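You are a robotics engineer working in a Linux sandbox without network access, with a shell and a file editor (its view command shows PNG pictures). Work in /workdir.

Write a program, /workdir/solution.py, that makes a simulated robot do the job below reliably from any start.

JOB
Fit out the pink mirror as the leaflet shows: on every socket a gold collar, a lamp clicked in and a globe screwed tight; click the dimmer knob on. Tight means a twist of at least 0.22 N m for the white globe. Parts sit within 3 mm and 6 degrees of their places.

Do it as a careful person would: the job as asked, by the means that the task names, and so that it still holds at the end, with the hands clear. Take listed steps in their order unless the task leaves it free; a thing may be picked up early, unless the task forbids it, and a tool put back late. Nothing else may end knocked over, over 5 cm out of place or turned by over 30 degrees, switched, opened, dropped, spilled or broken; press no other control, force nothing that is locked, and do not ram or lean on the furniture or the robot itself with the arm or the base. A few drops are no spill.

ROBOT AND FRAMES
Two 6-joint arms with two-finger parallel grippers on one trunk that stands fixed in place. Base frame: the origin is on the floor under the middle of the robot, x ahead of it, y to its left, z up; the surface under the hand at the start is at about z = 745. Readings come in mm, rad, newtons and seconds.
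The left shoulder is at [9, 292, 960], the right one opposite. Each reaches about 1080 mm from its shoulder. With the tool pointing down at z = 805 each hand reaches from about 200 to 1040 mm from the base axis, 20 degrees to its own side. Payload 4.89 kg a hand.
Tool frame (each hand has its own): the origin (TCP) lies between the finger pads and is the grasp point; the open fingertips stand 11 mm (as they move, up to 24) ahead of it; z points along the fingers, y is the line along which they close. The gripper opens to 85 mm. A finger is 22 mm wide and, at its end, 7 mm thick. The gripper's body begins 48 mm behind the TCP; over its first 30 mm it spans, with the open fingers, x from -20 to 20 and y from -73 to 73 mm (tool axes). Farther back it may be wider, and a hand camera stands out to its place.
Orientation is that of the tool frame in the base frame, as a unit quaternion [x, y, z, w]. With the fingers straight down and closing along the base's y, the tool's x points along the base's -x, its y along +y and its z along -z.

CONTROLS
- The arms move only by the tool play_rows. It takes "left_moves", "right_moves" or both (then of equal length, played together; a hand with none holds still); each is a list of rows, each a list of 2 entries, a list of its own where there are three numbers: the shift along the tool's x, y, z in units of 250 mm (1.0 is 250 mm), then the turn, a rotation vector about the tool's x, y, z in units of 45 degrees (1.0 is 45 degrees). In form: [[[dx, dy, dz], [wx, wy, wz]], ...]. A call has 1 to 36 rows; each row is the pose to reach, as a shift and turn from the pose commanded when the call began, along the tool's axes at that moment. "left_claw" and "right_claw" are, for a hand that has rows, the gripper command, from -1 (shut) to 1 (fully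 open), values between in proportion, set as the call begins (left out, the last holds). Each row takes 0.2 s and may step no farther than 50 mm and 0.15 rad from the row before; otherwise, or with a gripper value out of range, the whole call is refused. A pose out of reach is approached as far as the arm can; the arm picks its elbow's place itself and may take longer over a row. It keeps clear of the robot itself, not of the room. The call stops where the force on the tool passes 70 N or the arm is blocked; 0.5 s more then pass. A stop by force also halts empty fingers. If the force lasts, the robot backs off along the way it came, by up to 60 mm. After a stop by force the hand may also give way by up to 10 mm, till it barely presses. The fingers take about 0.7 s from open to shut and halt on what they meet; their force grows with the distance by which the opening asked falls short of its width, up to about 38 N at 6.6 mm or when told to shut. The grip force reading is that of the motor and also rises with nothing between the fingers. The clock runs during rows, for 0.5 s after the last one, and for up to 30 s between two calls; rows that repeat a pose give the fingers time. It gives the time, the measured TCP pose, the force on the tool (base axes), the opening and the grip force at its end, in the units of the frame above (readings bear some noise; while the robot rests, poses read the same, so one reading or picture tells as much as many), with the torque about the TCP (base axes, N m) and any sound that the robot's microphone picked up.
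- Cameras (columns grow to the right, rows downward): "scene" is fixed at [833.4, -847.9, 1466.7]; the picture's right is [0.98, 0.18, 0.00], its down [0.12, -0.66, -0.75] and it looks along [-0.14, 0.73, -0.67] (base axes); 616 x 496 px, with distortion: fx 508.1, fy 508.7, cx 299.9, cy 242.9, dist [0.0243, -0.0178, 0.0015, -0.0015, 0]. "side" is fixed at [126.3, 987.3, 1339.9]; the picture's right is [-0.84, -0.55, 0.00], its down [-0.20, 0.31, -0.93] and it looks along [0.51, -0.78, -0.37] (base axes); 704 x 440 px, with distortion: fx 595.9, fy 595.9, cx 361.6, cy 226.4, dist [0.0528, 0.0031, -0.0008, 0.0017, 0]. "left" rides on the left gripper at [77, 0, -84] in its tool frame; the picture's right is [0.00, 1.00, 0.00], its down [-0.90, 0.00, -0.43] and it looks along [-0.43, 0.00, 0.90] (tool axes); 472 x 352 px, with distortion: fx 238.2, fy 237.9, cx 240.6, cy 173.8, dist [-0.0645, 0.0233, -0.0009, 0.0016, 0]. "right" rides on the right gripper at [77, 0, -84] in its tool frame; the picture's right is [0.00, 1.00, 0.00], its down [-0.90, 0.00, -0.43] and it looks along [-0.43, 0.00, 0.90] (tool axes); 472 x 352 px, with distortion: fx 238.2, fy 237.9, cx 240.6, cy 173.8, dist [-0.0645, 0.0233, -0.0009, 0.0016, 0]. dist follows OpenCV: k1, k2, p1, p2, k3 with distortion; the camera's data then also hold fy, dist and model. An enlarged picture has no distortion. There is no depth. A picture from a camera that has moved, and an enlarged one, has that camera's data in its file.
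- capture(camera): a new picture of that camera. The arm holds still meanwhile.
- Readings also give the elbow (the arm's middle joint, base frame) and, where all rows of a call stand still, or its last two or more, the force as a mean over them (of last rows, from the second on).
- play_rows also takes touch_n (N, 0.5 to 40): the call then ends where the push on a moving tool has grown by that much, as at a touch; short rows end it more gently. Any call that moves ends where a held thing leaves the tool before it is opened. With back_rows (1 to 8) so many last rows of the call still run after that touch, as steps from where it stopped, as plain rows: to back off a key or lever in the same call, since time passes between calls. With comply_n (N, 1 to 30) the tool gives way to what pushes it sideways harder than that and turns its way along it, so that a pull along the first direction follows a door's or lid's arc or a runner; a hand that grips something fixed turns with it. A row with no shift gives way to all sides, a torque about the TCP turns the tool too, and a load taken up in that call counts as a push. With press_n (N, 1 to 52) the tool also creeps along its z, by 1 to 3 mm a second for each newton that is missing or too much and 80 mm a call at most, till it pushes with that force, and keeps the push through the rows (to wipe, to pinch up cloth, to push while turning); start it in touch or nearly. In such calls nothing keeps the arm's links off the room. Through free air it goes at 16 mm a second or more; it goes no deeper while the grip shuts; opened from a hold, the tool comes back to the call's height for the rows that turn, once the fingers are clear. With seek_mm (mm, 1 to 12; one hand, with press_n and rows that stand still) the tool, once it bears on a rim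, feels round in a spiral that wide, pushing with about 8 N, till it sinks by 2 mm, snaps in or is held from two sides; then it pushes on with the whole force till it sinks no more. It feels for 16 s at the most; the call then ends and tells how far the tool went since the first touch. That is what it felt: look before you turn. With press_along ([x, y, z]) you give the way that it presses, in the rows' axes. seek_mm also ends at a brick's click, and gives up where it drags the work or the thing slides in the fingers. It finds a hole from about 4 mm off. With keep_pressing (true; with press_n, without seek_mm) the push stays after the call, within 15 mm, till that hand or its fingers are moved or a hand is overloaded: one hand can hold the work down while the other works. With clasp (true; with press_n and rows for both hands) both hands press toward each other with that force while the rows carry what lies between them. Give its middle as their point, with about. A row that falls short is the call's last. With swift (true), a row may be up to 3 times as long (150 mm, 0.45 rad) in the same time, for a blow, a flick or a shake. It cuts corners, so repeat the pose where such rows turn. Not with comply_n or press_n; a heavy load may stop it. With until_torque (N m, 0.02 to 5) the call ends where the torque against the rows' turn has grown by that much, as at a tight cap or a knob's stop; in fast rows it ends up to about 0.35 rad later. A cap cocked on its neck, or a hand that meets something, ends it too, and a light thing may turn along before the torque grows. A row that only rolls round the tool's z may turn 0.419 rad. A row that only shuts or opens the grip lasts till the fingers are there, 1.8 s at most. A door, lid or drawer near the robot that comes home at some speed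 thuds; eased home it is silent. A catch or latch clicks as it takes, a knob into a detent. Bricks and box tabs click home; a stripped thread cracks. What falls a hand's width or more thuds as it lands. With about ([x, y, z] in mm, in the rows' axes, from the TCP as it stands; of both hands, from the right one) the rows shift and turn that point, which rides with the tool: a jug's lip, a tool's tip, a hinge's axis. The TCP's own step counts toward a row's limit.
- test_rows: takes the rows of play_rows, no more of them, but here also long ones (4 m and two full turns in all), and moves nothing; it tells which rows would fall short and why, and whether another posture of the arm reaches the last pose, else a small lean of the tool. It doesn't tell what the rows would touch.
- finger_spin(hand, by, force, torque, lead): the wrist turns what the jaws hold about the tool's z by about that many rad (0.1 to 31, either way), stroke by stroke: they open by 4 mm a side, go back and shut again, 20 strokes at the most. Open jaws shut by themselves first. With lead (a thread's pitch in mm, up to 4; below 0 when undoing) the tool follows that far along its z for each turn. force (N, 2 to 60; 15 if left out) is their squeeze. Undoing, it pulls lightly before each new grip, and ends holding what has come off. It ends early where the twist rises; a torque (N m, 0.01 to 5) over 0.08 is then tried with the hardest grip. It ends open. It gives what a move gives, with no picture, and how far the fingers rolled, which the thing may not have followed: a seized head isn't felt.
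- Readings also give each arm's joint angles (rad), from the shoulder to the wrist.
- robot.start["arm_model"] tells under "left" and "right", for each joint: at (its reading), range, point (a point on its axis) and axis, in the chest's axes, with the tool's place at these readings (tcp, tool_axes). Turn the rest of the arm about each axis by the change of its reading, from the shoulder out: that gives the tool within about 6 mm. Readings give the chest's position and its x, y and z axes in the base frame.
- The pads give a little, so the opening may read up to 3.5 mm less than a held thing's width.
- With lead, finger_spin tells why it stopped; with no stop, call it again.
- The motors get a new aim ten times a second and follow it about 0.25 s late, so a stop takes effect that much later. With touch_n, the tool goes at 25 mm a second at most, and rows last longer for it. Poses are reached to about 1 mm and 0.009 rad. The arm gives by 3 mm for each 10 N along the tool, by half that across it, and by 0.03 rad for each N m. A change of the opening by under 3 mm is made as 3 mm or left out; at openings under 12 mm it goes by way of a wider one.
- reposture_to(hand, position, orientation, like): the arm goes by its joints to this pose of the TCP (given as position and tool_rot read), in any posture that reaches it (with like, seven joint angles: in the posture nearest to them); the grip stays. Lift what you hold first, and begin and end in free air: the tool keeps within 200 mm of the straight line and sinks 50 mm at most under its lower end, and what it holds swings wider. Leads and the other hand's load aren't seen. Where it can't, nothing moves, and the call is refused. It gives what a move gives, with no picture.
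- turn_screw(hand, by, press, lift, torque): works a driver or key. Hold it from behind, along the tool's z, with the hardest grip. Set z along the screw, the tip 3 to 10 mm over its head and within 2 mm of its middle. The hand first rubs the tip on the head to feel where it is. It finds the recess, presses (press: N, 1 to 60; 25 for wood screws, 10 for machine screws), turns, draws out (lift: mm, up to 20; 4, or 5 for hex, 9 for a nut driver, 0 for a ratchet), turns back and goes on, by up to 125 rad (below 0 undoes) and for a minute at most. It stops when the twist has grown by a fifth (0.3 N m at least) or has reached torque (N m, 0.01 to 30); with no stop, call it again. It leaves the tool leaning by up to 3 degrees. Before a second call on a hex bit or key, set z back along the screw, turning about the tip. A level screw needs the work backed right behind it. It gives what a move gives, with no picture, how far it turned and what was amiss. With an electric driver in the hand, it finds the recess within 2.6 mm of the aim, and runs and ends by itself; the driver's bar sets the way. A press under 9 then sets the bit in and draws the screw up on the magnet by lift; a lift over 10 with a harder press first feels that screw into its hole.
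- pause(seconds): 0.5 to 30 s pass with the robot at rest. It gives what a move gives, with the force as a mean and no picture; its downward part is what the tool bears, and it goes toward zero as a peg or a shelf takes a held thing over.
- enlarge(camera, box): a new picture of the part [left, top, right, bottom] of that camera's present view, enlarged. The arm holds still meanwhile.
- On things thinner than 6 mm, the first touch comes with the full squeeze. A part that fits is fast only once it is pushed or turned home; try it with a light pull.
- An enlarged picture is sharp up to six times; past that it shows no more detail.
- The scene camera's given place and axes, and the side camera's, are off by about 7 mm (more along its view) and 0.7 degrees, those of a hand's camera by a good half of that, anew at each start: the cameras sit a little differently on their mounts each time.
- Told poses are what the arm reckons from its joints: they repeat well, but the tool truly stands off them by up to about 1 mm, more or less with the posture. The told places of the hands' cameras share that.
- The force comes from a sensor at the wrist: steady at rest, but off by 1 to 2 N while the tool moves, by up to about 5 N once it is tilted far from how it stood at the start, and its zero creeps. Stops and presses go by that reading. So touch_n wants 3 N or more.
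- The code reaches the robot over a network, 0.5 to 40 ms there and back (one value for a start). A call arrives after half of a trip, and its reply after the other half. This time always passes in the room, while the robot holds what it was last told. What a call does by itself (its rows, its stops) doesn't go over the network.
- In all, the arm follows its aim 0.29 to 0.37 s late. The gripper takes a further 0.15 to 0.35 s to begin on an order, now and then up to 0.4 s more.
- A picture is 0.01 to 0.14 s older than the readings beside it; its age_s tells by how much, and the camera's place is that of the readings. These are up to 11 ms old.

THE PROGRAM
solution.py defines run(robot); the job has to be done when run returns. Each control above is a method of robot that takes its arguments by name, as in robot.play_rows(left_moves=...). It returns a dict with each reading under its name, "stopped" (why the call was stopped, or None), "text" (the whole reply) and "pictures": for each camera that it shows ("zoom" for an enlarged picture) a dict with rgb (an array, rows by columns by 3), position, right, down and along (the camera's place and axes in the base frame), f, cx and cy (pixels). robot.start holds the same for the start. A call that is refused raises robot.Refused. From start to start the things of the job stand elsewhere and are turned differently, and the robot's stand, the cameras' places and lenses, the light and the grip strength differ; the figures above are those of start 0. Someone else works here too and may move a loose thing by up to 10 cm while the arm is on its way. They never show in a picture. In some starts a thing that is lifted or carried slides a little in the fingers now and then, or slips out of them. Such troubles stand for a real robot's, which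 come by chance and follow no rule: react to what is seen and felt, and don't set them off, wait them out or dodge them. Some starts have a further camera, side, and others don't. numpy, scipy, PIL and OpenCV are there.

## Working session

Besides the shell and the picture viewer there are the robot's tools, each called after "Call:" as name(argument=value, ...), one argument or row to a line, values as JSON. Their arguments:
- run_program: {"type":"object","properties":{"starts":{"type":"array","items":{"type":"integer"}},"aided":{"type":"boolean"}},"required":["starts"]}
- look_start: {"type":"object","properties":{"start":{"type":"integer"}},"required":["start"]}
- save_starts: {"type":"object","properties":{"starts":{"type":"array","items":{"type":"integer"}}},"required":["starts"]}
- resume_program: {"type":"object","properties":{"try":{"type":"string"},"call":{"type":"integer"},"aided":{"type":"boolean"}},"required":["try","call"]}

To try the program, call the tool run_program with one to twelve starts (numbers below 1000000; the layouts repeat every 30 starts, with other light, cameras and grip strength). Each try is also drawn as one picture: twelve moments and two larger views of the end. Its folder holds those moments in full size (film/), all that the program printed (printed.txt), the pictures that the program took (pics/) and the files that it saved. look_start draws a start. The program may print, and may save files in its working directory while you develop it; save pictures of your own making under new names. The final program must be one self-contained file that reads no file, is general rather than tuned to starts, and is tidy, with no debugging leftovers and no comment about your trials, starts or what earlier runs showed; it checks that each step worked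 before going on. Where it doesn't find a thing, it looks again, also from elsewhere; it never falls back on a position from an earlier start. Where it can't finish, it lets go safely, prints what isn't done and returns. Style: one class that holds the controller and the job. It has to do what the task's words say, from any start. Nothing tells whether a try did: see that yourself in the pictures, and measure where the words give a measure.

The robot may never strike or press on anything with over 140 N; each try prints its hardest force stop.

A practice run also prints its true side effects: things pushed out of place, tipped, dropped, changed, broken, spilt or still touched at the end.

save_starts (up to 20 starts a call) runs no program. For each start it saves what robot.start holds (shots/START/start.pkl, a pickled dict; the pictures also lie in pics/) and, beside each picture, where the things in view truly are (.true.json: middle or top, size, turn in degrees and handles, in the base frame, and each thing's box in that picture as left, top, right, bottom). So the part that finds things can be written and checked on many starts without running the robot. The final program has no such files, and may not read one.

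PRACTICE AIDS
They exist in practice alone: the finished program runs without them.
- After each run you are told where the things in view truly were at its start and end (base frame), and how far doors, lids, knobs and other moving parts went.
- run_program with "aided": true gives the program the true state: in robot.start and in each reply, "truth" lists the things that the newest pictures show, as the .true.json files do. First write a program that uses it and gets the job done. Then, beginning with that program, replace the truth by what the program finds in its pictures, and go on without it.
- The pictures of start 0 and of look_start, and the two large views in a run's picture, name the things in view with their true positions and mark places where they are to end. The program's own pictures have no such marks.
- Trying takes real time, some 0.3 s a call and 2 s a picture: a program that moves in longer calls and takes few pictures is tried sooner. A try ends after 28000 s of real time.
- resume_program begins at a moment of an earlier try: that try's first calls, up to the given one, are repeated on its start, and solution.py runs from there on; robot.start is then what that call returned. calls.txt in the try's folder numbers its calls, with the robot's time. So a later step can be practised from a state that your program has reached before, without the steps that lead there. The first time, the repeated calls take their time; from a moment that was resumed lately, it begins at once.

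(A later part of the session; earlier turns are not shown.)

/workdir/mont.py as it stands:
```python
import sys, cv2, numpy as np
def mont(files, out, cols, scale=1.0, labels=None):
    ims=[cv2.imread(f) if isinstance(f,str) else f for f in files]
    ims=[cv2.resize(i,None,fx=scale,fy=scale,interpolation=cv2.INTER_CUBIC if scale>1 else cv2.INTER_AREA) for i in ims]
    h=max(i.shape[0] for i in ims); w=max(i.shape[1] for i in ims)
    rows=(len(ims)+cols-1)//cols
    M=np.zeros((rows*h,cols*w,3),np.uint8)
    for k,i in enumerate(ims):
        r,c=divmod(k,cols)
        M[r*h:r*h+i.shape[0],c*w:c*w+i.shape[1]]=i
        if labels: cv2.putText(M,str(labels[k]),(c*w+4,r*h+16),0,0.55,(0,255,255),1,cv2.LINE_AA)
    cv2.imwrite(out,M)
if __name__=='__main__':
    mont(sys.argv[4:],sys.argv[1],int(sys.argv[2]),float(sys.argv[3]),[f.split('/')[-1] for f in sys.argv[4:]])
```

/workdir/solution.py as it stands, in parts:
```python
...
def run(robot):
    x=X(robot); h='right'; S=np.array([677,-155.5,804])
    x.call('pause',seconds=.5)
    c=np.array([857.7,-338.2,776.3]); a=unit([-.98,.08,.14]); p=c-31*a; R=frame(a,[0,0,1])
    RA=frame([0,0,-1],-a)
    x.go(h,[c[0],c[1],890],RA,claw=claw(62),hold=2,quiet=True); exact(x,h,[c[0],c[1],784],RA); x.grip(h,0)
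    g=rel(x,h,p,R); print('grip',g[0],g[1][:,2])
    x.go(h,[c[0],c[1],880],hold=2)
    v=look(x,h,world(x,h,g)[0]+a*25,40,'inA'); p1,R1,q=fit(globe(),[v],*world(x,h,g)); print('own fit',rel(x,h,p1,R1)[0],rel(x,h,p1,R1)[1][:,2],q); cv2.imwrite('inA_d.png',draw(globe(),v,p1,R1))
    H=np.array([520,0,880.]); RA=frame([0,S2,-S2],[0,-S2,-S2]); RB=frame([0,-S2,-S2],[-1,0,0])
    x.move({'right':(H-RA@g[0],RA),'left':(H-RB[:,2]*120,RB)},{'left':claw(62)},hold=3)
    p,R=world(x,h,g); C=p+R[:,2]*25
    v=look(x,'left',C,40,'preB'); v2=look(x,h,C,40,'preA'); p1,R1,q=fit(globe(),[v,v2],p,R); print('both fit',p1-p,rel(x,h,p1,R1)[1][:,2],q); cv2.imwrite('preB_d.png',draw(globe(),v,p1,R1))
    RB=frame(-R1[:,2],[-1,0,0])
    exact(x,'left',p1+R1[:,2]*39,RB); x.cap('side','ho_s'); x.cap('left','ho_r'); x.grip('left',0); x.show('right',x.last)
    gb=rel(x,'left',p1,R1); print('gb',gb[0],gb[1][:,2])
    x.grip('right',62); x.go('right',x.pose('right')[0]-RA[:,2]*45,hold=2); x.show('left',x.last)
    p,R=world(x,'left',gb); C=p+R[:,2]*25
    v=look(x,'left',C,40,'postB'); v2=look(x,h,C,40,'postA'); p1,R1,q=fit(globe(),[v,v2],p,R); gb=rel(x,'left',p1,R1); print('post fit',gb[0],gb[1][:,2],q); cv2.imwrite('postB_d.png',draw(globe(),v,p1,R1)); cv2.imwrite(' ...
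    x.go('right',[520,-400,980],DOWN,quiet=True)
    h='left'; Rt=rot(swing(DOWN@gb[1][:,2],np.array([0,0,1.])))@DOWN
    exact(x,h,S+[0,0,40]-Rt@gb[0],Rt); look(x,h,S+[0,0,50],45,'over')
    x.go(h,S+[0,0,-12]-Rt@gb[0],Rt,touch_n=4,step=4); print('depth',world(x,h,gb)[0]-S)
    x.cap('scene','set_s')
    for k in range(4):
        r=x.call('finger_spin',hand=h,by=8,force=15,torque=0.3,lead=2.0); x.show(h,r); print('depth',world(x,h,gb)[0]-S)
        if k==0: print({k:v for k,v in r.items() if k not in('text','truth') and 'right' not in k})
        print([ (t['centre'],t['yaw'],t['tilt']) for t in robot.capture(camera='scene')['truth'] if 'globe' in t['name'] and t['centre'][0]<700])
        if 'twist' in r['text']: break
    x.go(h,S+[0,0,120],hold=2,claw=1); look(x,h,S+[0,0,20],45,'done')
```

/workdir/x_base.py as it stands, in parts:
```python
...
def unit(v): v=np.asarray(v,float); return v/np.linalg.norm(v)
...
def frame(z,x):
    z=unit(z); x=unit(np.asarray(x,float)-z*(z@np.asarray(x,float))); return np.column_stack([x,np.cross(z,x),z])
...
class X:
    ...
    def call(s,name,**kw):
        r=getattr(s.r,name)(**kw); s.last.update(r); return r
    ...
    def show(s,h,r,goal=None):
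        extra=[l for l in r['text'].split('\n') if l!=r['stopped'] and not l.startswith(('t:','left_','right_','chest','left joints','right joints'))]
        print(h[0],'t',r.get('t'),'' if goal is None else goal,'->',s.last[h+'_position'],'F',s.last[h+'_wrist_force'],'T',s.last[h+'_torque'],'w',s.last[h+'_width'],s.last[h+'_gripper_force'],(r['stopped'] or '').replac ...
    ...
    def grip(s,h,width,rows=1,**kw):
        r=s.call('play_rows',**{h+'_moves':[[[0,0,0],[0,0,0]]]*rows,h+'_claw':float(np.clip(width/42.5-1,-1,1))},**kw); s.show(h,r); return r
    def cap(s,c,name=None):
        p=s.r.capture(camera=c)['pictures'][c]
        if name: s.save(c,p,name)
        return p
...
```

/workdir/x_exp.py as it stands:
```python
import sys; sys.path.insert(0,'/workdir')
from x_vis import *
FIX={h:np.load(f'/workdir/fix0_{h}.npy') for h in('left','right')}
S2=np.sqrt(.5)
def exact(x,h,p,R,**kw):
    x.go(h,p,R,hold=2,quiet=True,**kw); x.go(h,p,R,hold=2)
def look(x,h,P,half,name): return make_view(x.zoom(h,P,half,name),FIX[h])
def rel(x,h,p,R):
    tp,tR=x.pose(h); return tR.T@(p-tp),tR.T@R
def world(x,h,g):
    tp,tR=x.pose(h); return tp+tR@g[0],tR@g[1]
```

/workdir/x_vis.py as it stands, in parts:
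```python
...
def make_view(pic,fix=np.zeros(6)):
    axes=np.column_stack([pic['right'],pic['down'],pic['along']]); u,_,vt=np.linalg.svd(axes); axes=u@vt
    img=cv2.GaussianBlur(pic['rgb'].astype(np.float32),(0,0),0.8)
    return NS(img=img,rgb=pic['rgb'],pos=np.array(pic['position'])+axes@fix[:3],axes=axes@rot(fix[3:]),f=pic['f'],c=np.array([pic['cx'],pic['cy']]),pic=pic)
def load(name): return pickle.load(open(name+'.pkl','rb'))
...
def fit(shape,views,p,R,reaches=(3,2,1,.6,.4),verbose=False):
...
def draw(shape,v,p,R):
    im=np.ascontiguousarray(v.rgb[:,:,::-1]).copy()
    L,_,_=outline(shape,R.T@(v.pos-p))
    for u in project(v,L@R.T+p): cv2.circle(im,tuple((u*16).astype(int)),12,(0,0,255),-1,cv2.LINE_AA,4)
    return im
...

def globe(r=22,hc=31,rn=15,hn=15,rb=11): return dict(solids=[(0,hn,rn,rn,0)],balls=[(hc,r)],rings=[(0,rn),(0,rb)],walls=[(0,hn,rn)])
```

View /workdir/v/a.png

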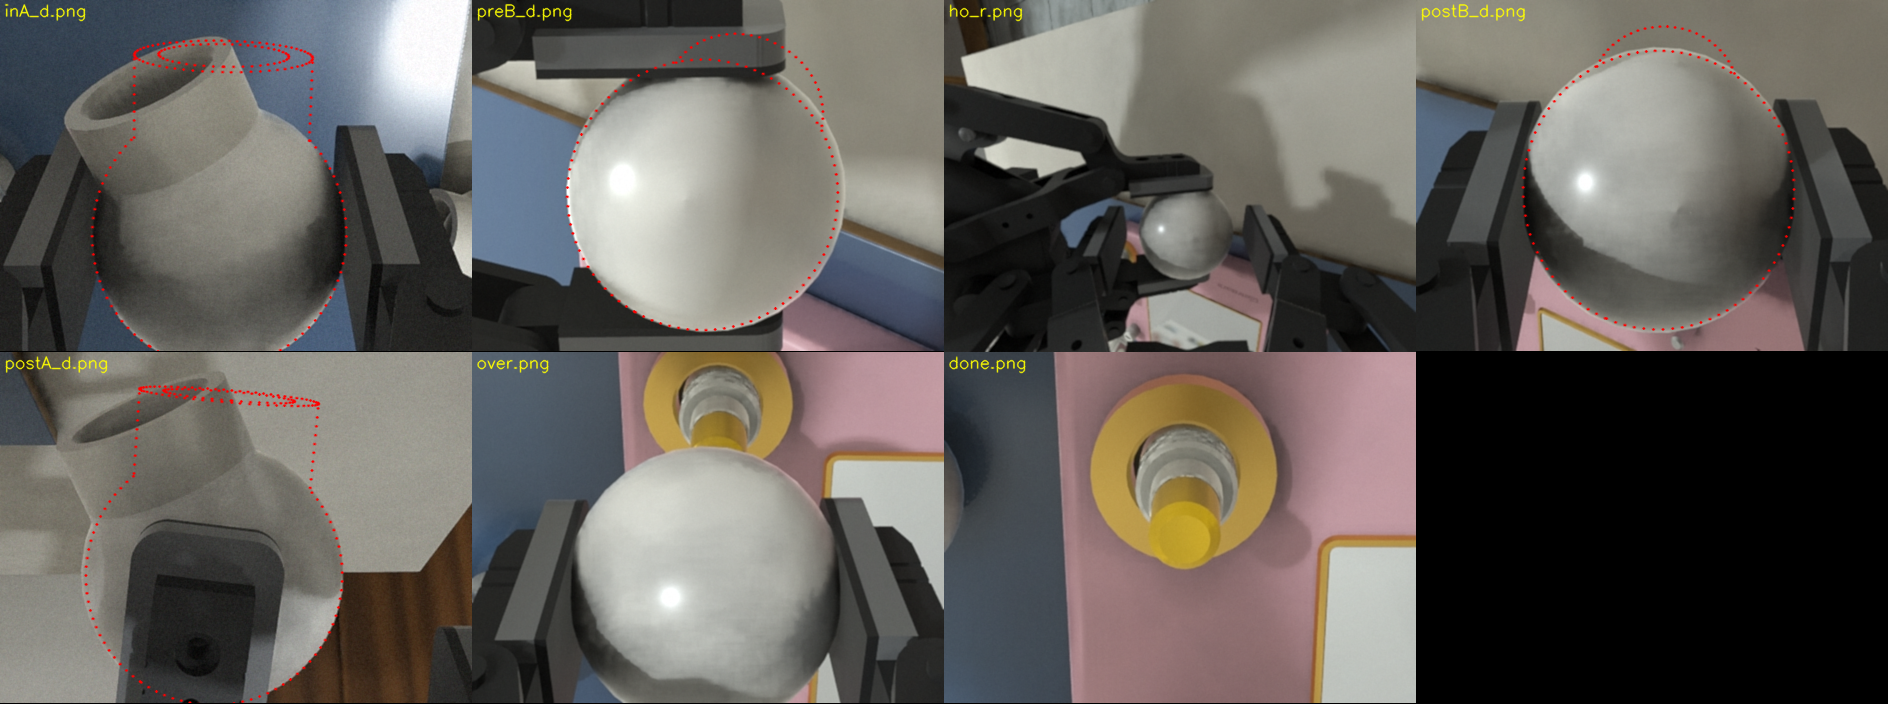

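```bash
cd /workdir; head -1 runs/008_start0/printed.txt; cat > x_m1.py <<'E'
from x_vis import *
for n in('inA','preA'):
    p=load('runs/008_start0/'+n); print(p['q']['right'],p['tools']['right'])
E
python3 x_m1.py
```

```text
r t 84.8 [ 857.7 -338.2  784. ] -> [858.2, -339.6, 784.5] F [0.5, 0.1, 0.8] T [0.0, 0.07, -0.01] w 61.9 0.1  ['right hand out of reach, approached as far as the arm can: row 5 (row 5: joint 6 at its end (1 is at the shoulder); short by 1.0 mm and 0.087 rad)']
[-0.066, 0.843, 0.0, 1.044, 1.888, 1.569, 3.063] (array([ 857.5, -338.3,  879.5]), array([[ 1.  ,  0.01,  0.  ],
       [ 0.01, -1.  ,  0.  ],
       [ 0.  , -0.  , -1.  ]]))
[0.257, 0.382, 0.0, 2.046, 2.674, 0.817, -1.215] (array([521.2,  10.7, 911.5]), array([[-0.  , -1.  , -0.  ],
       [-0.71,  0.  ,  0.71],
       [-0.71,  0.  , -0.71]]))
```

```bash
cd /workdir; sed -i 's/def globe(r=22,hc=31,rn=15,hn=15,rb=11)/def globe(r=22.5,hc=30.5,rn=15.3,hn=15,rb=11.5)/' x_vis.py; cat > x_m1.py <<'E'
from x_vis import *
from mont import mont
fix=np.load('fix0_right.npy'); ims=[]
v=make_view(load('runs/008_start0/inA'),fix); tp,tR=v.pic['tools']['right']
best=None
for rn in(14.5,15,15.3,15.6):
  for hc in(30,30.5,31):
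    a=tR@unit([-.87,.45,-.2]); c=tp+tR@[0,0,9]
    p,R,q=fit(globe(rn=rn,hc=hc),[v],c-a*hc,frame(a,[0,0,1]),(5,3,2,1,.5,.4)); print(rn,hc,tR.T@(p+R[:,2]*hc-tp),tR.T@R[:,2],q)
    if best is None or q>best[0]: best=(q,draw(globe(rn=rn,hc=hc),v,p,R))
mont([best[1]],'v/a.png',1,1.5)
E
python3 x_m1.py
python3 - <<'E'
s=open('/workdir/solution.py').read()
s=s.replace("c=np.array([857.7,-338.2,776.3]); a=unit([-.98,.08,.14]); p=c-31*a","c=np.array([897.2,-237.1,776.3]); a=unit([-.13,.98,.14]); p=c-30.5*a")
s=s.replace("p1+R1[:,2]*39","p1+R1[:,2]*40").replace("x.cap('scene','set_s')","x.cap('scene','set_s'); print('MARK set')")
open('/workdir/solution.py','w').write(s)
E
```

```text
14.5 30 [0.31 0.14 7.98] [-0.82  0.47 -0.32] 0.36162296
14.5 30.5 [-0.53  0.16  8.55] [-0.82  0.47 -0.32] 0.37840188
14.5 31 [-1.53  0.08  9.09] [-0.83  0.46 -0.32] 0.42598754
15 30 [0.38 0.18 7.67] [-0.84  0.44 -0.32] 0.3775131
15 30.5 [-0.29  0.42  8.19] [-0.84  0.44 -0.33] 0.39924264
15 31 [-1.36  0.21  9.02] [-0.84  0.42 -0.34] 0.3823116
15.3 30 [-0.04  0.08  8.18] [-0.84  0.43 -0.33] 0.37596893
15.3 30.5 [-0.6   0.1   8.52] [-0.84  0.43 -0.33] 0.43172362
15.3 31 [-1.37  0.2   9.06] [-0.84  0.43 -0.33] 0.43548676
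15.6 30 [-0.38  0.17  8.72] [-0.8   0.45 -0.39] 0.43600824
15.6 30.5 [-0.85  0.16  8.86] [-0.82  0.44 -0.37] 0.3849693
15.6 31 [-1.63  0.2   9.35] [-0.83  0.43 -0.34] 0.39597964
```

Call:
resume_program(
  try="007_start0",
  call=41,
  aided=true,
)

```text
start 0: the program ran to its end; ended at 189 s after 33 calls; force stops 0; side effects: none; picture: runs/009_start0/film.png
truly, at the start (base frame, mm): pink vanity mirror middle [755.0, -40.0, 779.0], turned -90.0 degrees; gold collar middle [919.0, 333.0, 758.0], turned -170.0 degrees; gold collar middle [919.0, 240.0, 758.0], turned 84.0 degrees; gold collar middle [880.0, 161.0, 758.0], turned -90.0 degrees; gold collar middle [806.0, 305.0, 758.0], turned -90.0 degrees; gold collar middle [806.0, 233.0, 758.0], turned -90.0 degrees; gold collar middle [780.0, 150.0, 758.0], turned 141.0 degrees; yellow lamp capsule middle [855.0, 271.0, 761.0], turned -19.0 degrees; white globe middle [898.0, -241.0, 775.0], turned -172.0 degrees; yellow lamp capsule middle [747.0, 268.0, 761.0], turned -56.0 degrees; white globe middle [863.0, -339.0, 775.0], turned -94.0 degrees; yellow lamp capsule middle [727.0, 143.0, 761.0], turned 53.0 degrees; white globe middle [879.0, -467.0, 766.0], turned -59.0 degrees; yellow lamp capsule middle [643.0, 244.0, 761.0], turned 15.0 degrees; white globe middle [775.0, -240.0, 781.0], turned -90.0 degrees; yellow lamp capsule middle [586.0, 124.0, 752.0], turned 160.0 degrees
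truly, at the end (base frame, mm): pink vanity mirror middle [755.0, -40.0, 779.0], turned -90.0 degrees; gold collar middle [919.0, 333.0, 758.0], turned -170.0 degrees; gold collar middle [919.0, 240.0, 758.0], turned 83.0 degrees; gold collar middle [880.0, 161.0, 758.0], turned -90.0 degrees; gold collar middle [806.0, 305.0, 758.0], turned -90.0 degrees; gold collar middle [677.0, -156.0, 788.0], turned -90.0 degrees; gold collar middle [780.0, 150.0, 758.0], turned 141.0 degrees; yellow lamp capsule middle [855.0, 272.0, 761.0], turned -19.0 degrees; white globe middle [677.0, -155.0, 820.0], turned 166.0 degrees; yellow lamp capsule middle [747.0, 268.0, 761.0], turned -56.0 degrees; white globe middle [863.0, -339.0, 775.0], turned -94.0 degrees; yellow lamp capsule middle [727.0, 143.0, 761.0], turned 68.0 degrees; white globe middle [879.0, -467.0, 766.0], turned -59.0 degrees; yellow lamp capsule middle [643.0, 244.0, 761.0], turned 15.0 degrees; white globe middle [775.0, -240.0, 781.0], turned -90.0 degrees; yellow lamp capsule middle [677.0, -155.0, 814.0], turned 91.0 degrees
2, 2.8] T [-0.03, -0.01, -0.03] w 61.9 0.1  
both fit [ 0.26 -0.08 -1.34] [-0.99  0.   -0.14] 0.5204937
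l t 72.7 [519.86  22.97 911.82] -> [520.5, 22.7, 912.2] F [0.0, 2.4, 2.2] T [-0.06, -0.01, -0.02] w 61.9 0.1  
l t 74.8  -> [520.5, 23.1, 912.3] F [-0.1, 3.1, 2.2] T [-0.09, 0.0, -0.03] w 42.8 37.4  
r t 74.8  -> [519.3, 11.6, 910.6] F [2.6, -0.7, -1.2] T [0.12, 0.28, 0.25] w 44.0 37.2  
gb [ 0.83  0.4  40.45] [-0.   -0.01 -1.  ]
r t 76.2  -> [519.3, 11.6, 910.6] F [2.4, -0.5, -1.4] T [0.15, 0.27, 0.23] w 62.4 0.1  
r t 77.6 [519.3  -20.22 942.42] -> [518.7, -20.3, 941.8] F [2.2, 0.2, -0.9] T [0.01, 0.25, 0.21] w 62.4 0.0  
l t 77.6  -> [520.4, 22.9, 912.2] F [0.2, 2.1, 2.2] T [-0.02, 0.01, -0.05] w 42.8 37.5  
post fit [ 0.63  0.57 40.59] [-0.   -0.01 -1.  ] 0.5575529
l t 84.3 [ 677.43 -155.84  884.59] -> [677.7, -154.9, 884.8] F [-0.2, -0.1, -0.1] T [0.01, -0.02, 0.0] w 42.8 37.9  
l t 87.8 [ 677.43 -155.84  832.59] -> [677.8, -155.3, 838.6] F [2.5, 3.2, 1.0] T [-0.03, 0.08, -0.03] w 42.8 36.5 stopped in row 14 (left hand): the force on the tool changed by as much as was asked; 's line,  
depth [ 0.41  0.93 -5.99]
MARK set
l t 118.3  -> [677.0, -154.7, 836.7] F [0.0, -0.1, 0.6] T [0.02, 0.01, 0.01] w 63.3 0.0  ['fingers rolled: 7.994', 'strokes: 4']
depth [ 0.45  0.84 -7.89]
{'stopped': None, 't': 118.3, 'left_position': [677.0, -154.7, 836.7], 'left_tool_rot': [0.758, 0.653, -0.006, 0.003], 'left_wrist_force': [0.0, -0.1, 0.6], 'left_mean force': [0.18, -0.1, 0.67], 'left_torque': [0.02, 0.01, 0.01], 'left_width': 63.3, 'left_gripper_force': 0.0, 'left_joint angles': [0.586, 0.995, 0.0, 0.869, 1.866, 1.559, -1.133], 'left_elbow': [352.9, 217.1, 1192.3], 'chest position': [0.0, -0.1, 960.1], 'chest axes': [[1.0, 0.0, 0.0], [0.0, 1.0, 0.0], [0.0, 0.0, 1.0]], 'fingers rolled': 7.994, 'strokes': 4, 'pictures': {}}
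[([677.0, -155.0, 823.0], 81.0, 0)]
l t 161.1  -> [677.0, -154.9, 834.1] F [-0.1, 0.5, 0.4] T [-0.07, -0.01, 0.01] w 63.3 0.0  ['fingers rolled: 7.994', 'strokes: 5']
depth [ -0.73   0.47 -10.49]
[([677.0, -155.0, 821.0], -17.0, 0)]
l t 187.7  -> [676.8, -154.8, 833.2] F [0.4, 0.4, 0.5] T [-0.05, 0.06, 0.0] w 63.3 0.0 the twist at the wrist rose to the torque asked for ['fingers rolled: 2.985', 'strokes: 4', 'stopped: the twist at the wrist rose to the torque asked for']
depth [ -1.     0.05 -11.38]
[([677.0, -155.0, 820.0], 166.0, 0)]
l t 189.3 [ 677.  -155.5  924. ] -> [676.9, -154.9, 923.7] F [0.2, 0.4, 0.4] T [-0.05, 0.03, 0.0] w 85.1 0.1
```

```bash
cd /workdir
grep -n "" runs/009_start0/calls.txt | tail -14 | cut -d: -f2 | tr '\n' ';'
cat > solution.py <<'E'
import sys; sys.path.insert(0,'/workdir')
from x_exp import *
def run(robot):
    t0=time.time()
    x=X(robot); h='left'
    x.call('pause',seconds=.5)
    def tr(): print('   ',[ (t['centre'],t['yaw'],t['tilt']) for t in robot.capture(camera='scene')['truth'] if ('globe' in t['name'] and t['centre'][0]<700) or 'mirror' in t['name']],'q6',x.last['left_joint angles'][6],'real %.0f'%(time.time()-t0))
    def roll(a,step,lead=0,hold=0,**kw):
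        n=int(np.ceil(abs(a)/step)); rows=[[[0,0,lead*a*k/n/2/np.pi/250],[0,0,a*k/n/(np.pi/4)]] for k in range(1,n+1)]
        if abs(a)>3.1:
            r=roll(a/2,step,lead,**kw)
            return r if r['stopped'] else roll(a/2,step,lead,**kw)
        r=x.call('play_rows',left_moves=rows+[rows[-1]]*hold,**kw); x.show(h,r); return r
    tr()
    for k in range(5):
        r=roll(x.last['left_joint angles'][6]+2.9,.25,lead=2,until_torque=0.12); tr()
        if r['stopped']: break
        x.grip(h,54); roll(-5.8,.41); x.grip(h,39)
    x.grip(h,54); roll(-(2.9-x.last['left_joint angles'][6]),.41); x.grip(h,0); tr()
    for k in range(22):
        r=roll(.04,.02,hold=2); print('    mean',{k:v for k,v in r.items() if 'mean' in k})
        if k%4==3: tr()
E
```

```text
61 80.9 s play_rows;62 83.1 s play_rows;63 84.3 s play_rows;64 84.4 s enlarge;65 87.8 s play_rows;66 87.8 s capture;67 118.3 s finger_spin;68 118.4 s capture;69 161.1 s finger_spin;70 161.1 s capture;71 187.7 s finger_spin;72 187.7 s capture;73 189.3 s play_rows;74 189.4 s enlarge;
```

Call:
resume_program(
  try="009_start0",
  call=65,
  aided=true,
)

```text
start 0: the program ran to its end; ended at 169 s after 58 calls; force stops 0; side effects: vanity globe0 is still touched; picture: runs/010_start0/film.png
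truly, at the start (base frame, mm): pink vanity mirror middle [755.0, -40.0, 779.0], turned -90.0 degrees; gold collar middle [919.0, 333.0, 758.0], turned -170.0 degrees; gold collar middle [919.0, 240.0, 758.0], turned 84.0 degrees; gold collar middle [880.0, 161.0, 758.0], turned -90.0 degrees; gold collar middle [806.0, 305.0, 758.0], turned -90.0 degrees; gold collar middle [806.0, 233.0, 758.0], turned -90.0 degrees; gold collar middle [780.0, 150.0, 758.0], turned 141.0 degrees; yellow lamp capsule middle [855.0, 271.0, 761.0], turned -19.0 degrees; white globe middle [898.0, -241.0, 775.0], turned -172.0 degrees; yellow lamp capsule middle [747.0, 268.0, 761.0], turned -56.0 degrees; white globe middle [863.0, -339.0, 775.0], turned -94.0 degrees; yellow lamp capsule middle [727.0, 143.0, 761.0], turned 53.0 degrees; white globe middle [879.0, -467.0, 766.0], turned -59.0 degrees; yellow lamp capsule middle [643.0, 244.0, 761.0], turned 15.0 degrees; white globe middle [775.0, -240.0, 781.0], turned -90.0 degrees; yellow lamp capsule middle [586.0, 124.0, 752.0], turned 160.0 degrees
truly, at the end (base frame, mm): pink vanity mirror middle [755.0, -40.0, 779.0], turned -90.0 degrees; gold collar middle [919.0, 333.0, 758.0], turned -170.0 degrees; gold collar middle [919.0, 240.0, 758.0], turned 84.0 degrees; gold collar middle [880.0, 161.0, 758.0], turned -90.0 degrees; gold collar middle [806.0, 305.0, 758.0], turned -90.0 degrees; gold collar middle [677.0, -156.0, 788.0], turned -90.0 degrees; gold collar middle [780.0, 150.0, 758.0], turned 141.0 degrees; yellow lamp capsule middle [855.0, 271.0, 761.0], turned -19.0 degrees; white globe middle [677.0, -155.0, 820.0], turned 155.0 degrees; yellow lamp capsule middle [748.0, 268.0, 761.0], turned -56.0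 degrees; white globe middle [863.0, -340.0, 775.0], turned -94.0 degrees; yellow lamp capsule middle [727.0, 143.0, 761.0], turned 69.0 degrees; white globe middle [879.0, -467.0, 766.0], turned -59.0 degrees; yellow lamp capsule middle [644.0, 244.0, 761.0], turned 15.0 degrees; white globe middle [775.0, -240.0, 781.0], turned -90.0 degrees; white globe middle [754.0, -437.0, 767.0], turned -24.0 degrees
.07, 1.11]}
l t 153.8  -> [676.7, -156.1, 832.4] F [-3.2, -2.2, -0.1] T [-0.09, -0.39, 0.63] w 44.5 37.6  
    mean {'left_mean force': [-3.59, -1.41, 0.14], 'right_mean force': [0.69, -0.09, 1.1]}
l t 155.2  -> [676.5, -155.8, 832.3] F [-4.6, -1.2, 0.5] T [-0.13, -0.02, 0.57] w 44.5 38.1  
    mean {'left_mean force': [-3.19, -2.14, 0.55], 'right_mean force': [0.72, -0.04, 1.14]}
    [([755.0, -40.0, 779.0], -90.0, 0), ([676.0, -155.0, 820.0], 155.0, 0)] q6 2.443 real 146
l t 156.6  -> [676.6, -155.9, 832.3] F [-2.4, -0.3, 0.5] T [-0.13, -0.04, 0.66] w 44.5 38.0  
    mean {'left_mean force': [-4.6, 0.27, 0.74], 'right_mean force': [0.71, -0.02, 1.12]}
l t 158.0  -> [676.5, -155.7, 832.3] F [-1.6, -3.3, 0.4] T [-0.02, -0.05, 0.49] w 44.0 38.1  
    mean {'left_mean force': [-3.56, -2.75, 0.49], 'right_mean force': [0.73, -0.02, 1.12]}
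l t 159.4  -> [676.6, -156.1, 832.3] F [-2.9, -2.4, 0.6] T [-0.17, 0.08, 0.49] w 43.7 38.0  
    mean {'left_mean force': [-3.84, -1.13, 0.52], 'right_mean force': [0.71, 0.03, 1.13]}
l t 160.8  -> [676.4, -155.4, 832.3] F [-4.5, -1.6, 0.9] T [-0.1, 0.38, 0.19] w 44.5 38.3  
    mean {'left_mean force': [-2.98, -2.2, 0.76], 'right_mean force': [0.67, 0.01, 1.13]}
    [([755.0, -40.0, 779.0], -90.0, 0), ([676.0, -155.0, 820.0], 155.0, 0)] q6 2.271 real 161
l t 162.3  -> [676.5, -155.8, 832.3] F [-4.7, -0.8, 0.9] T [-0.11, 0.45, 0.22] w 44.5 37.2  
    mean {'left_mean force': [-4.39, -0.91, 0.78], 'right_mean force': [0.71, 0.03, 1.17]}
l t 163.7  -> [676.5, -155.9, 832.3] F [-5.0, 0.5, 0.8] T [-0.19, 0.42, 0.21] w 44.0 38.0  
    mean {'left_mean force': [-4.13, 0.02, 0.76], 'right_mean force': [0.71, 0.1, 1.13]}
l t 165.1  -> [676.5, -155.3, 832.3] F [-5.0, 0.1, 0.2] T [0.03, -0.37, 0.12] w 43.7 38.0  
    mean {'left_mean force': [-3.44, -1.26, 0.33], 'right_mean force': [0.72, 0.07, 1.11]}
l t 166.5  -> [676.5, -155.6, 832.4] F [-5.7, -0.3, 0.0] T [0.03, -0.1, 0.04] w 43.1 37.7  
    mean {'left_mean force': [-4.12, -0.76, -0.06], 'right_mean force': [0.77, 0.07, 1.16]}
    [([755.0, -40.0, 779.0], -90.0, 0), ([676.0, -155.0, 820.0], 155.0, 0)] q6 2.108 real 178
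l t 167.9  -> [676.6, -156.0, 832.4] F [-5.0, -0.9, 0.0] T [-0.02, 0.33, 0.13] w 42.8 38.0  
    mean {'left_mean force': [-4.66, -0.87, 0.28], 'right_mean force': [0.8, 0.07, 1.15]}
l t 169.3  -> [676.6, -155.7, 832.3] F [-4.9, 0.1, 0.3] T [-0.14, -0.24, 0.42] w 42.3 37.7  
    mean {'left_mean force': [-4.8, -0.17, 0.42], 'right_mean force': [0.85, 0.07, 1.19]}
```

```bash
cd /workdir; cat runs/010_start0/printed.txt | sed 's/l t //; s/left_mean force//' | grep -v "mean" | cut -c1-190
```

```text
    [([755.0, -40.0, 779.0], -90.0, 0), ([677.0, -155.0, 826.0], 179.0, 0)] q6 0.592 real 4
91.3  -> [676.5, -156.2, 838.2] F [-0.6, 0.1, 0.1] T [0.0, -0.06, 0.05] w 42.8 37.3  
93.3  -> [675.9, -155.0, 837.7] F [-4.5, 5.2, 1.9] T [0.21, 0.06, 0.04] w 42.8 37.2  
    [([755.0, -40.0, 779.0], -90.0, 0), ([677.0, -155.0, 824.0], -22.0, 0)] q6 -2.906 real 17
94.9  -> [675.9, -154.9, 837.7] F [-0.1, 0.0, 0.6] T [0.01, -0.01, 0.0] w 54.0 0.1  
97.1  -> [677.2, -156.4, 837.6] F [-0.2, 0.2, 0.3] T [-0.02, -0.02, 0.0] w 54.0 0.0  
99.4  -> [677.3, -156.3, 837.7] F [-0.1, 0.0, 0.5] T [-0.01, -0.02, 0.0] w 54.0 0.0  
100.6  -> [677.6, -156.0, 838.0] F [3.0, -0.1, 0.5] T [0.0, -0.03, -0.01] w 44.5 22.0  
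103.6  -> [676.4, -154.6, 837.0] F [-3.6, 5.4, 2.2] T [0.11, 0.1, 0.04] w 44.0 21.8  
106.6  -> [677.3, -155.7, 835.9] F [-1.0, 3.2, 1.2] T [0.07, 0.03, 0.02] w 44.0 20.3  
    [([755.0, -40.0, 779.0], -90.0, 0), ([677.0, -155.0, 823.0], 8.0, 0)] q6 -2.908 real 42
107.7  -> [677.2, -156.7, 835.9] F [-0.1, 0.4, 0.4] T [-0.06, -0.01, 0.01] w 54.3 0.1  
109.9  -> [677.3, -156.6, 836.1] F [-0.1, -0.1, 0.5] T [0.02, 0.0, 0.0] w 54.3 0.0  
112.1  -> [677.3, -156.0, 835.7] F [-0.3, 0.2, 0.5] T [-0.03, -0.04, -0.01] w 54.3 0.0  
113.3  -> [677.6, -155.9, 836.0] F [-1.3, 3.3, 0.9] T [-0.02, -0.05, 0.0] w 44.8 25.2  
116.7  -> [676.6, -155.0, 834.8] F [-0.7, 3.6, 0.8] T [0.19, -0.01, 0.04] w 44.8 24.6  
119.7  -> [677.6, -155.9, 833.9] F [1.8, 3.4, 0.1] T [0.01, 0.05, 0.03] w 44.5 24.3  
    [([755.0, -41.0, 779.0], -90.0, 0), ([677.0, -156.0, 821.0], 37.0, 0)] q6 -2.897 real 67
120.9  -> [676.7, -157.0, 833.9] F [0.3, -0.3, 0.3] T [0.03, 0.06, 0.0] w 54.3 0.1  
123.1  -> [677.1, -156.9, 834.2] F [-0.2, -0.2, 0.2] T [0.01, -0.02, -0.01] w 54.3 0.1  
125.3  -> [677.1, -156.7, 833.8] F [0.2, 0.3, 0.1] T [-0.03, 0.03, 0.0] w 54.3 0.0  
126.7  -> [677.6, -156.2, 834.1] F [3.3, 0.5, 0.0] T [-0.04, 0.02, -0.02] w 44.5 22.2  
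130.3  -> [676.4, -155.1, 833.2] F [-5.5, 5.9, 1.7] T [0.0, 0.07, 0.05] w 44.5 21.7  
132.0  -> [677.3, -155.2, 833.0] F [-0.5, 0.0, 0.6] T [0.03, -0.03, -0.16] w 44.0 20.7 stopped in row 6 (left hand): the torque grew by the amount asked; the commanded pose is now the measur
    [([755.0, -41.0, 779.0], -90.0, 0), ([677.0, -156.0, 820.0], 170.0, 0)] q6 -1.005 real 92
133.2  -> [677.3, -155.2, 833.0] F [-0.2, 0.1, 0.2] T [0.0, -0.05, 0.0] w 54.0 0.1  
134.8  -> [677.3, -155.2, 833.0] F [0.1, -0.2, 0.4] T [0.02, 0.02, 0.0] w 54.0 0.1  
136.4  -> [677.4, -155.1, 832.9] F [0.3, 0.1, 0.5] T [-0.01, 0.04, 0.0] w 54.0 0.1  
138.2  -> [676.8, -155.4, 833.1] F [-4.2, -0.5, 0.3] T [0.18, -0.31, -0.03] w 42.8 37.7  
    [([755.0, -41.0, 779.0], -90.0, 0), ([677.0, -156.0, 820.0], 170.0, 0)] q6 2.904 real 100
139.7  -> [676.9, -155.4, 833.1] F [-3.2, 0.2, 0.2] T [-0.29, 0.37, 0.27] w 42.8 37.3  
141.1  -> [677.0, -155.5, 833.1] F [-5.9, -1.4, -0.1] T [0.16, -0.31, 0.2] w 42.8 37.8  
142.5  -> [677.0, -155.5, 833.0] F [-1.0, -0.8, 0.5] T [-0.32, 0.53, 0.44] w 42.8 38.0  
143.9  -> [677.0, -155.4, 832.8] F [-2.2, 0.5, 0.9] T [0.18, -0.32, 0.33] w 42.8 37.9  
    [([755.0, -41.0, 779.0], -90.0, 0), ([677.0, -156.0, 820.0], 162.0, 0)] q6 2.758 real 116
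145.4  -> [676.9, -155.4, 832.6] F [0.7, 0.0, 0.3] T [0.08, -0.39, 0.62] w 43.1 37.5  
146.8  -> [677.1, -154.9, 832.5] F [-1.9, 0.6, 1.1] T [0.06, -0.38, 0.47] w 43.1 37.7  
148.2  -> [676.8, -154.7, 832.5] F [-3.9, 0.7, 0.3] T [0.1, 0.0, 0.73] w 43.1 37.3  
149.6  -> [676.8, -154.9, 832.4] F [-4.3, -1.1, 0.1] T [0.11, -0.46, 0.75] w 43.7 38.1  
    [([755.0, -41.0, 779.0], -90.0, 0), ([677.0, -155.0, 820.0], 157.0, 0)] q6 2.606 real 133
151.0  -> [677.0, -155.4, 832.4] F [-6.3, -1.2, 0.6] T [0.06, -0.26, 0.75] w 43.7 38.2  
152.4  -> [676.7, -155.8, 832.4] F [-3.9, -2.6, 0.5] T [-0.04, -0.37, 0.72] w 44.0 38.1  
153.8  -> [676.7, -156.1, 832.4] F [-3.2, -2.2, -0.1] T [-0.09, -0.39, 0.63] w 44.5 37.6  
155.2  -> [676.5, -155.8, 832.3] F [-4.6, -1.2, 0.5] T [-0.13, -0.02, 0.57] w 44.5 38.1  
    [([755.0, -40.0, 779.0], -90.0, 0), ([676.0, -155.0, 820.0], 155.0, 0)] q6 2.443 real 146
156.6  -> [676.6, -155.9, 832.3] F [-2.4, -0.3, 0.5] T [-0.13, -0.04, 0.66] w 44.5 38.0  
158.0  -> [676.5, -155.7, 832.3] F [-1.6, -3.3, 0.4] T [-0.02, -0.05, 0.49] w 44.0 38.1  
159.4  -> [676.6, -156.1, 832.3] F [-2.9, -2.4, 0.6] T [-0.17, 0.08, 0.49] w 43.7 38.0  
160.8  -> [676.4, -155.4, 832.3] F [-4.5, -1.6, 0.9] T [-0.1, 0.38, 0.19] w 44.5 38.3  
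    [([755.0, -40.0, 779.0], -90.0, 0), ([676.0, -155.0, 820.0], 155.0, 0)] q6 2.271 real 161
162.3  -> [676.5, -155.8, 832.3] F [-4.7, -0.8, 0.9] T [-0.11, 0.45, 0.22] w 44.5 37.2  
163.7  -> [676.5, -155.9, 832.3] F [-5.0, 0.5, 0.8] T [-0.19, 0.42, 0.21] w 44.0 38.0  
165.1  -> [676.5, -155.3, 832.3] F [-5.0, 0.1, 0.2] T [0.03, -0.37, 0.12] w 43.7 38.0  
166.5  -> [676.5, -155.6, 832.4] F [-5.7, -0.3, 0.0] T [0.03, -0.1, 0.04] w 43.1 37.7  
    [([755.0, -40.0, 779.0], -90.0, 0), ([676.0, -155.0, 820.0], 155.0, 0)] q6 2.108 real 178
167.9  -> [676.6, -156.0, 832.4] F [-5.0, -0.9, 0.0] T [-0.02, 0.33, 0.13] w 42.8 38.0  
169.3  -> [676.6, -155.7, 832.3] F [-4.9, 0.1, 0.3] T [-0.14, -0.24, 0.42] w 42.3 37.7  
```

```bash
cd /workdir; ls; wc -l *.py; ls runs | tail -30
```

```text
__pycache__
base_explore.py
fix0_left.npy
fix0_right.npy
gb.pkl
mont.py
pics
runs
shots
solution.py
st.py
start0
tr.py
v
x_base.py
x_cal.py
x_exp.py
x_m1.py
x_vis.py
   40 base_explore.py
   14 mont.py
   22 solution.py
    9 st.py
   20 tr.py
   89 x_base.py
   47 x_cal.py
   11 x_exp.py
   11 x_m1.py
   82 x_vis.py
  345 total
003_start0
004_start0
004_start1
004_start10
004_start11
004_start2
004_start3
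004_start4
004_start5
004_start6
004_start7
004_start8
004_start9
005_start0
006_start0
007_start0
008_start0
009_start0
010_start0
```

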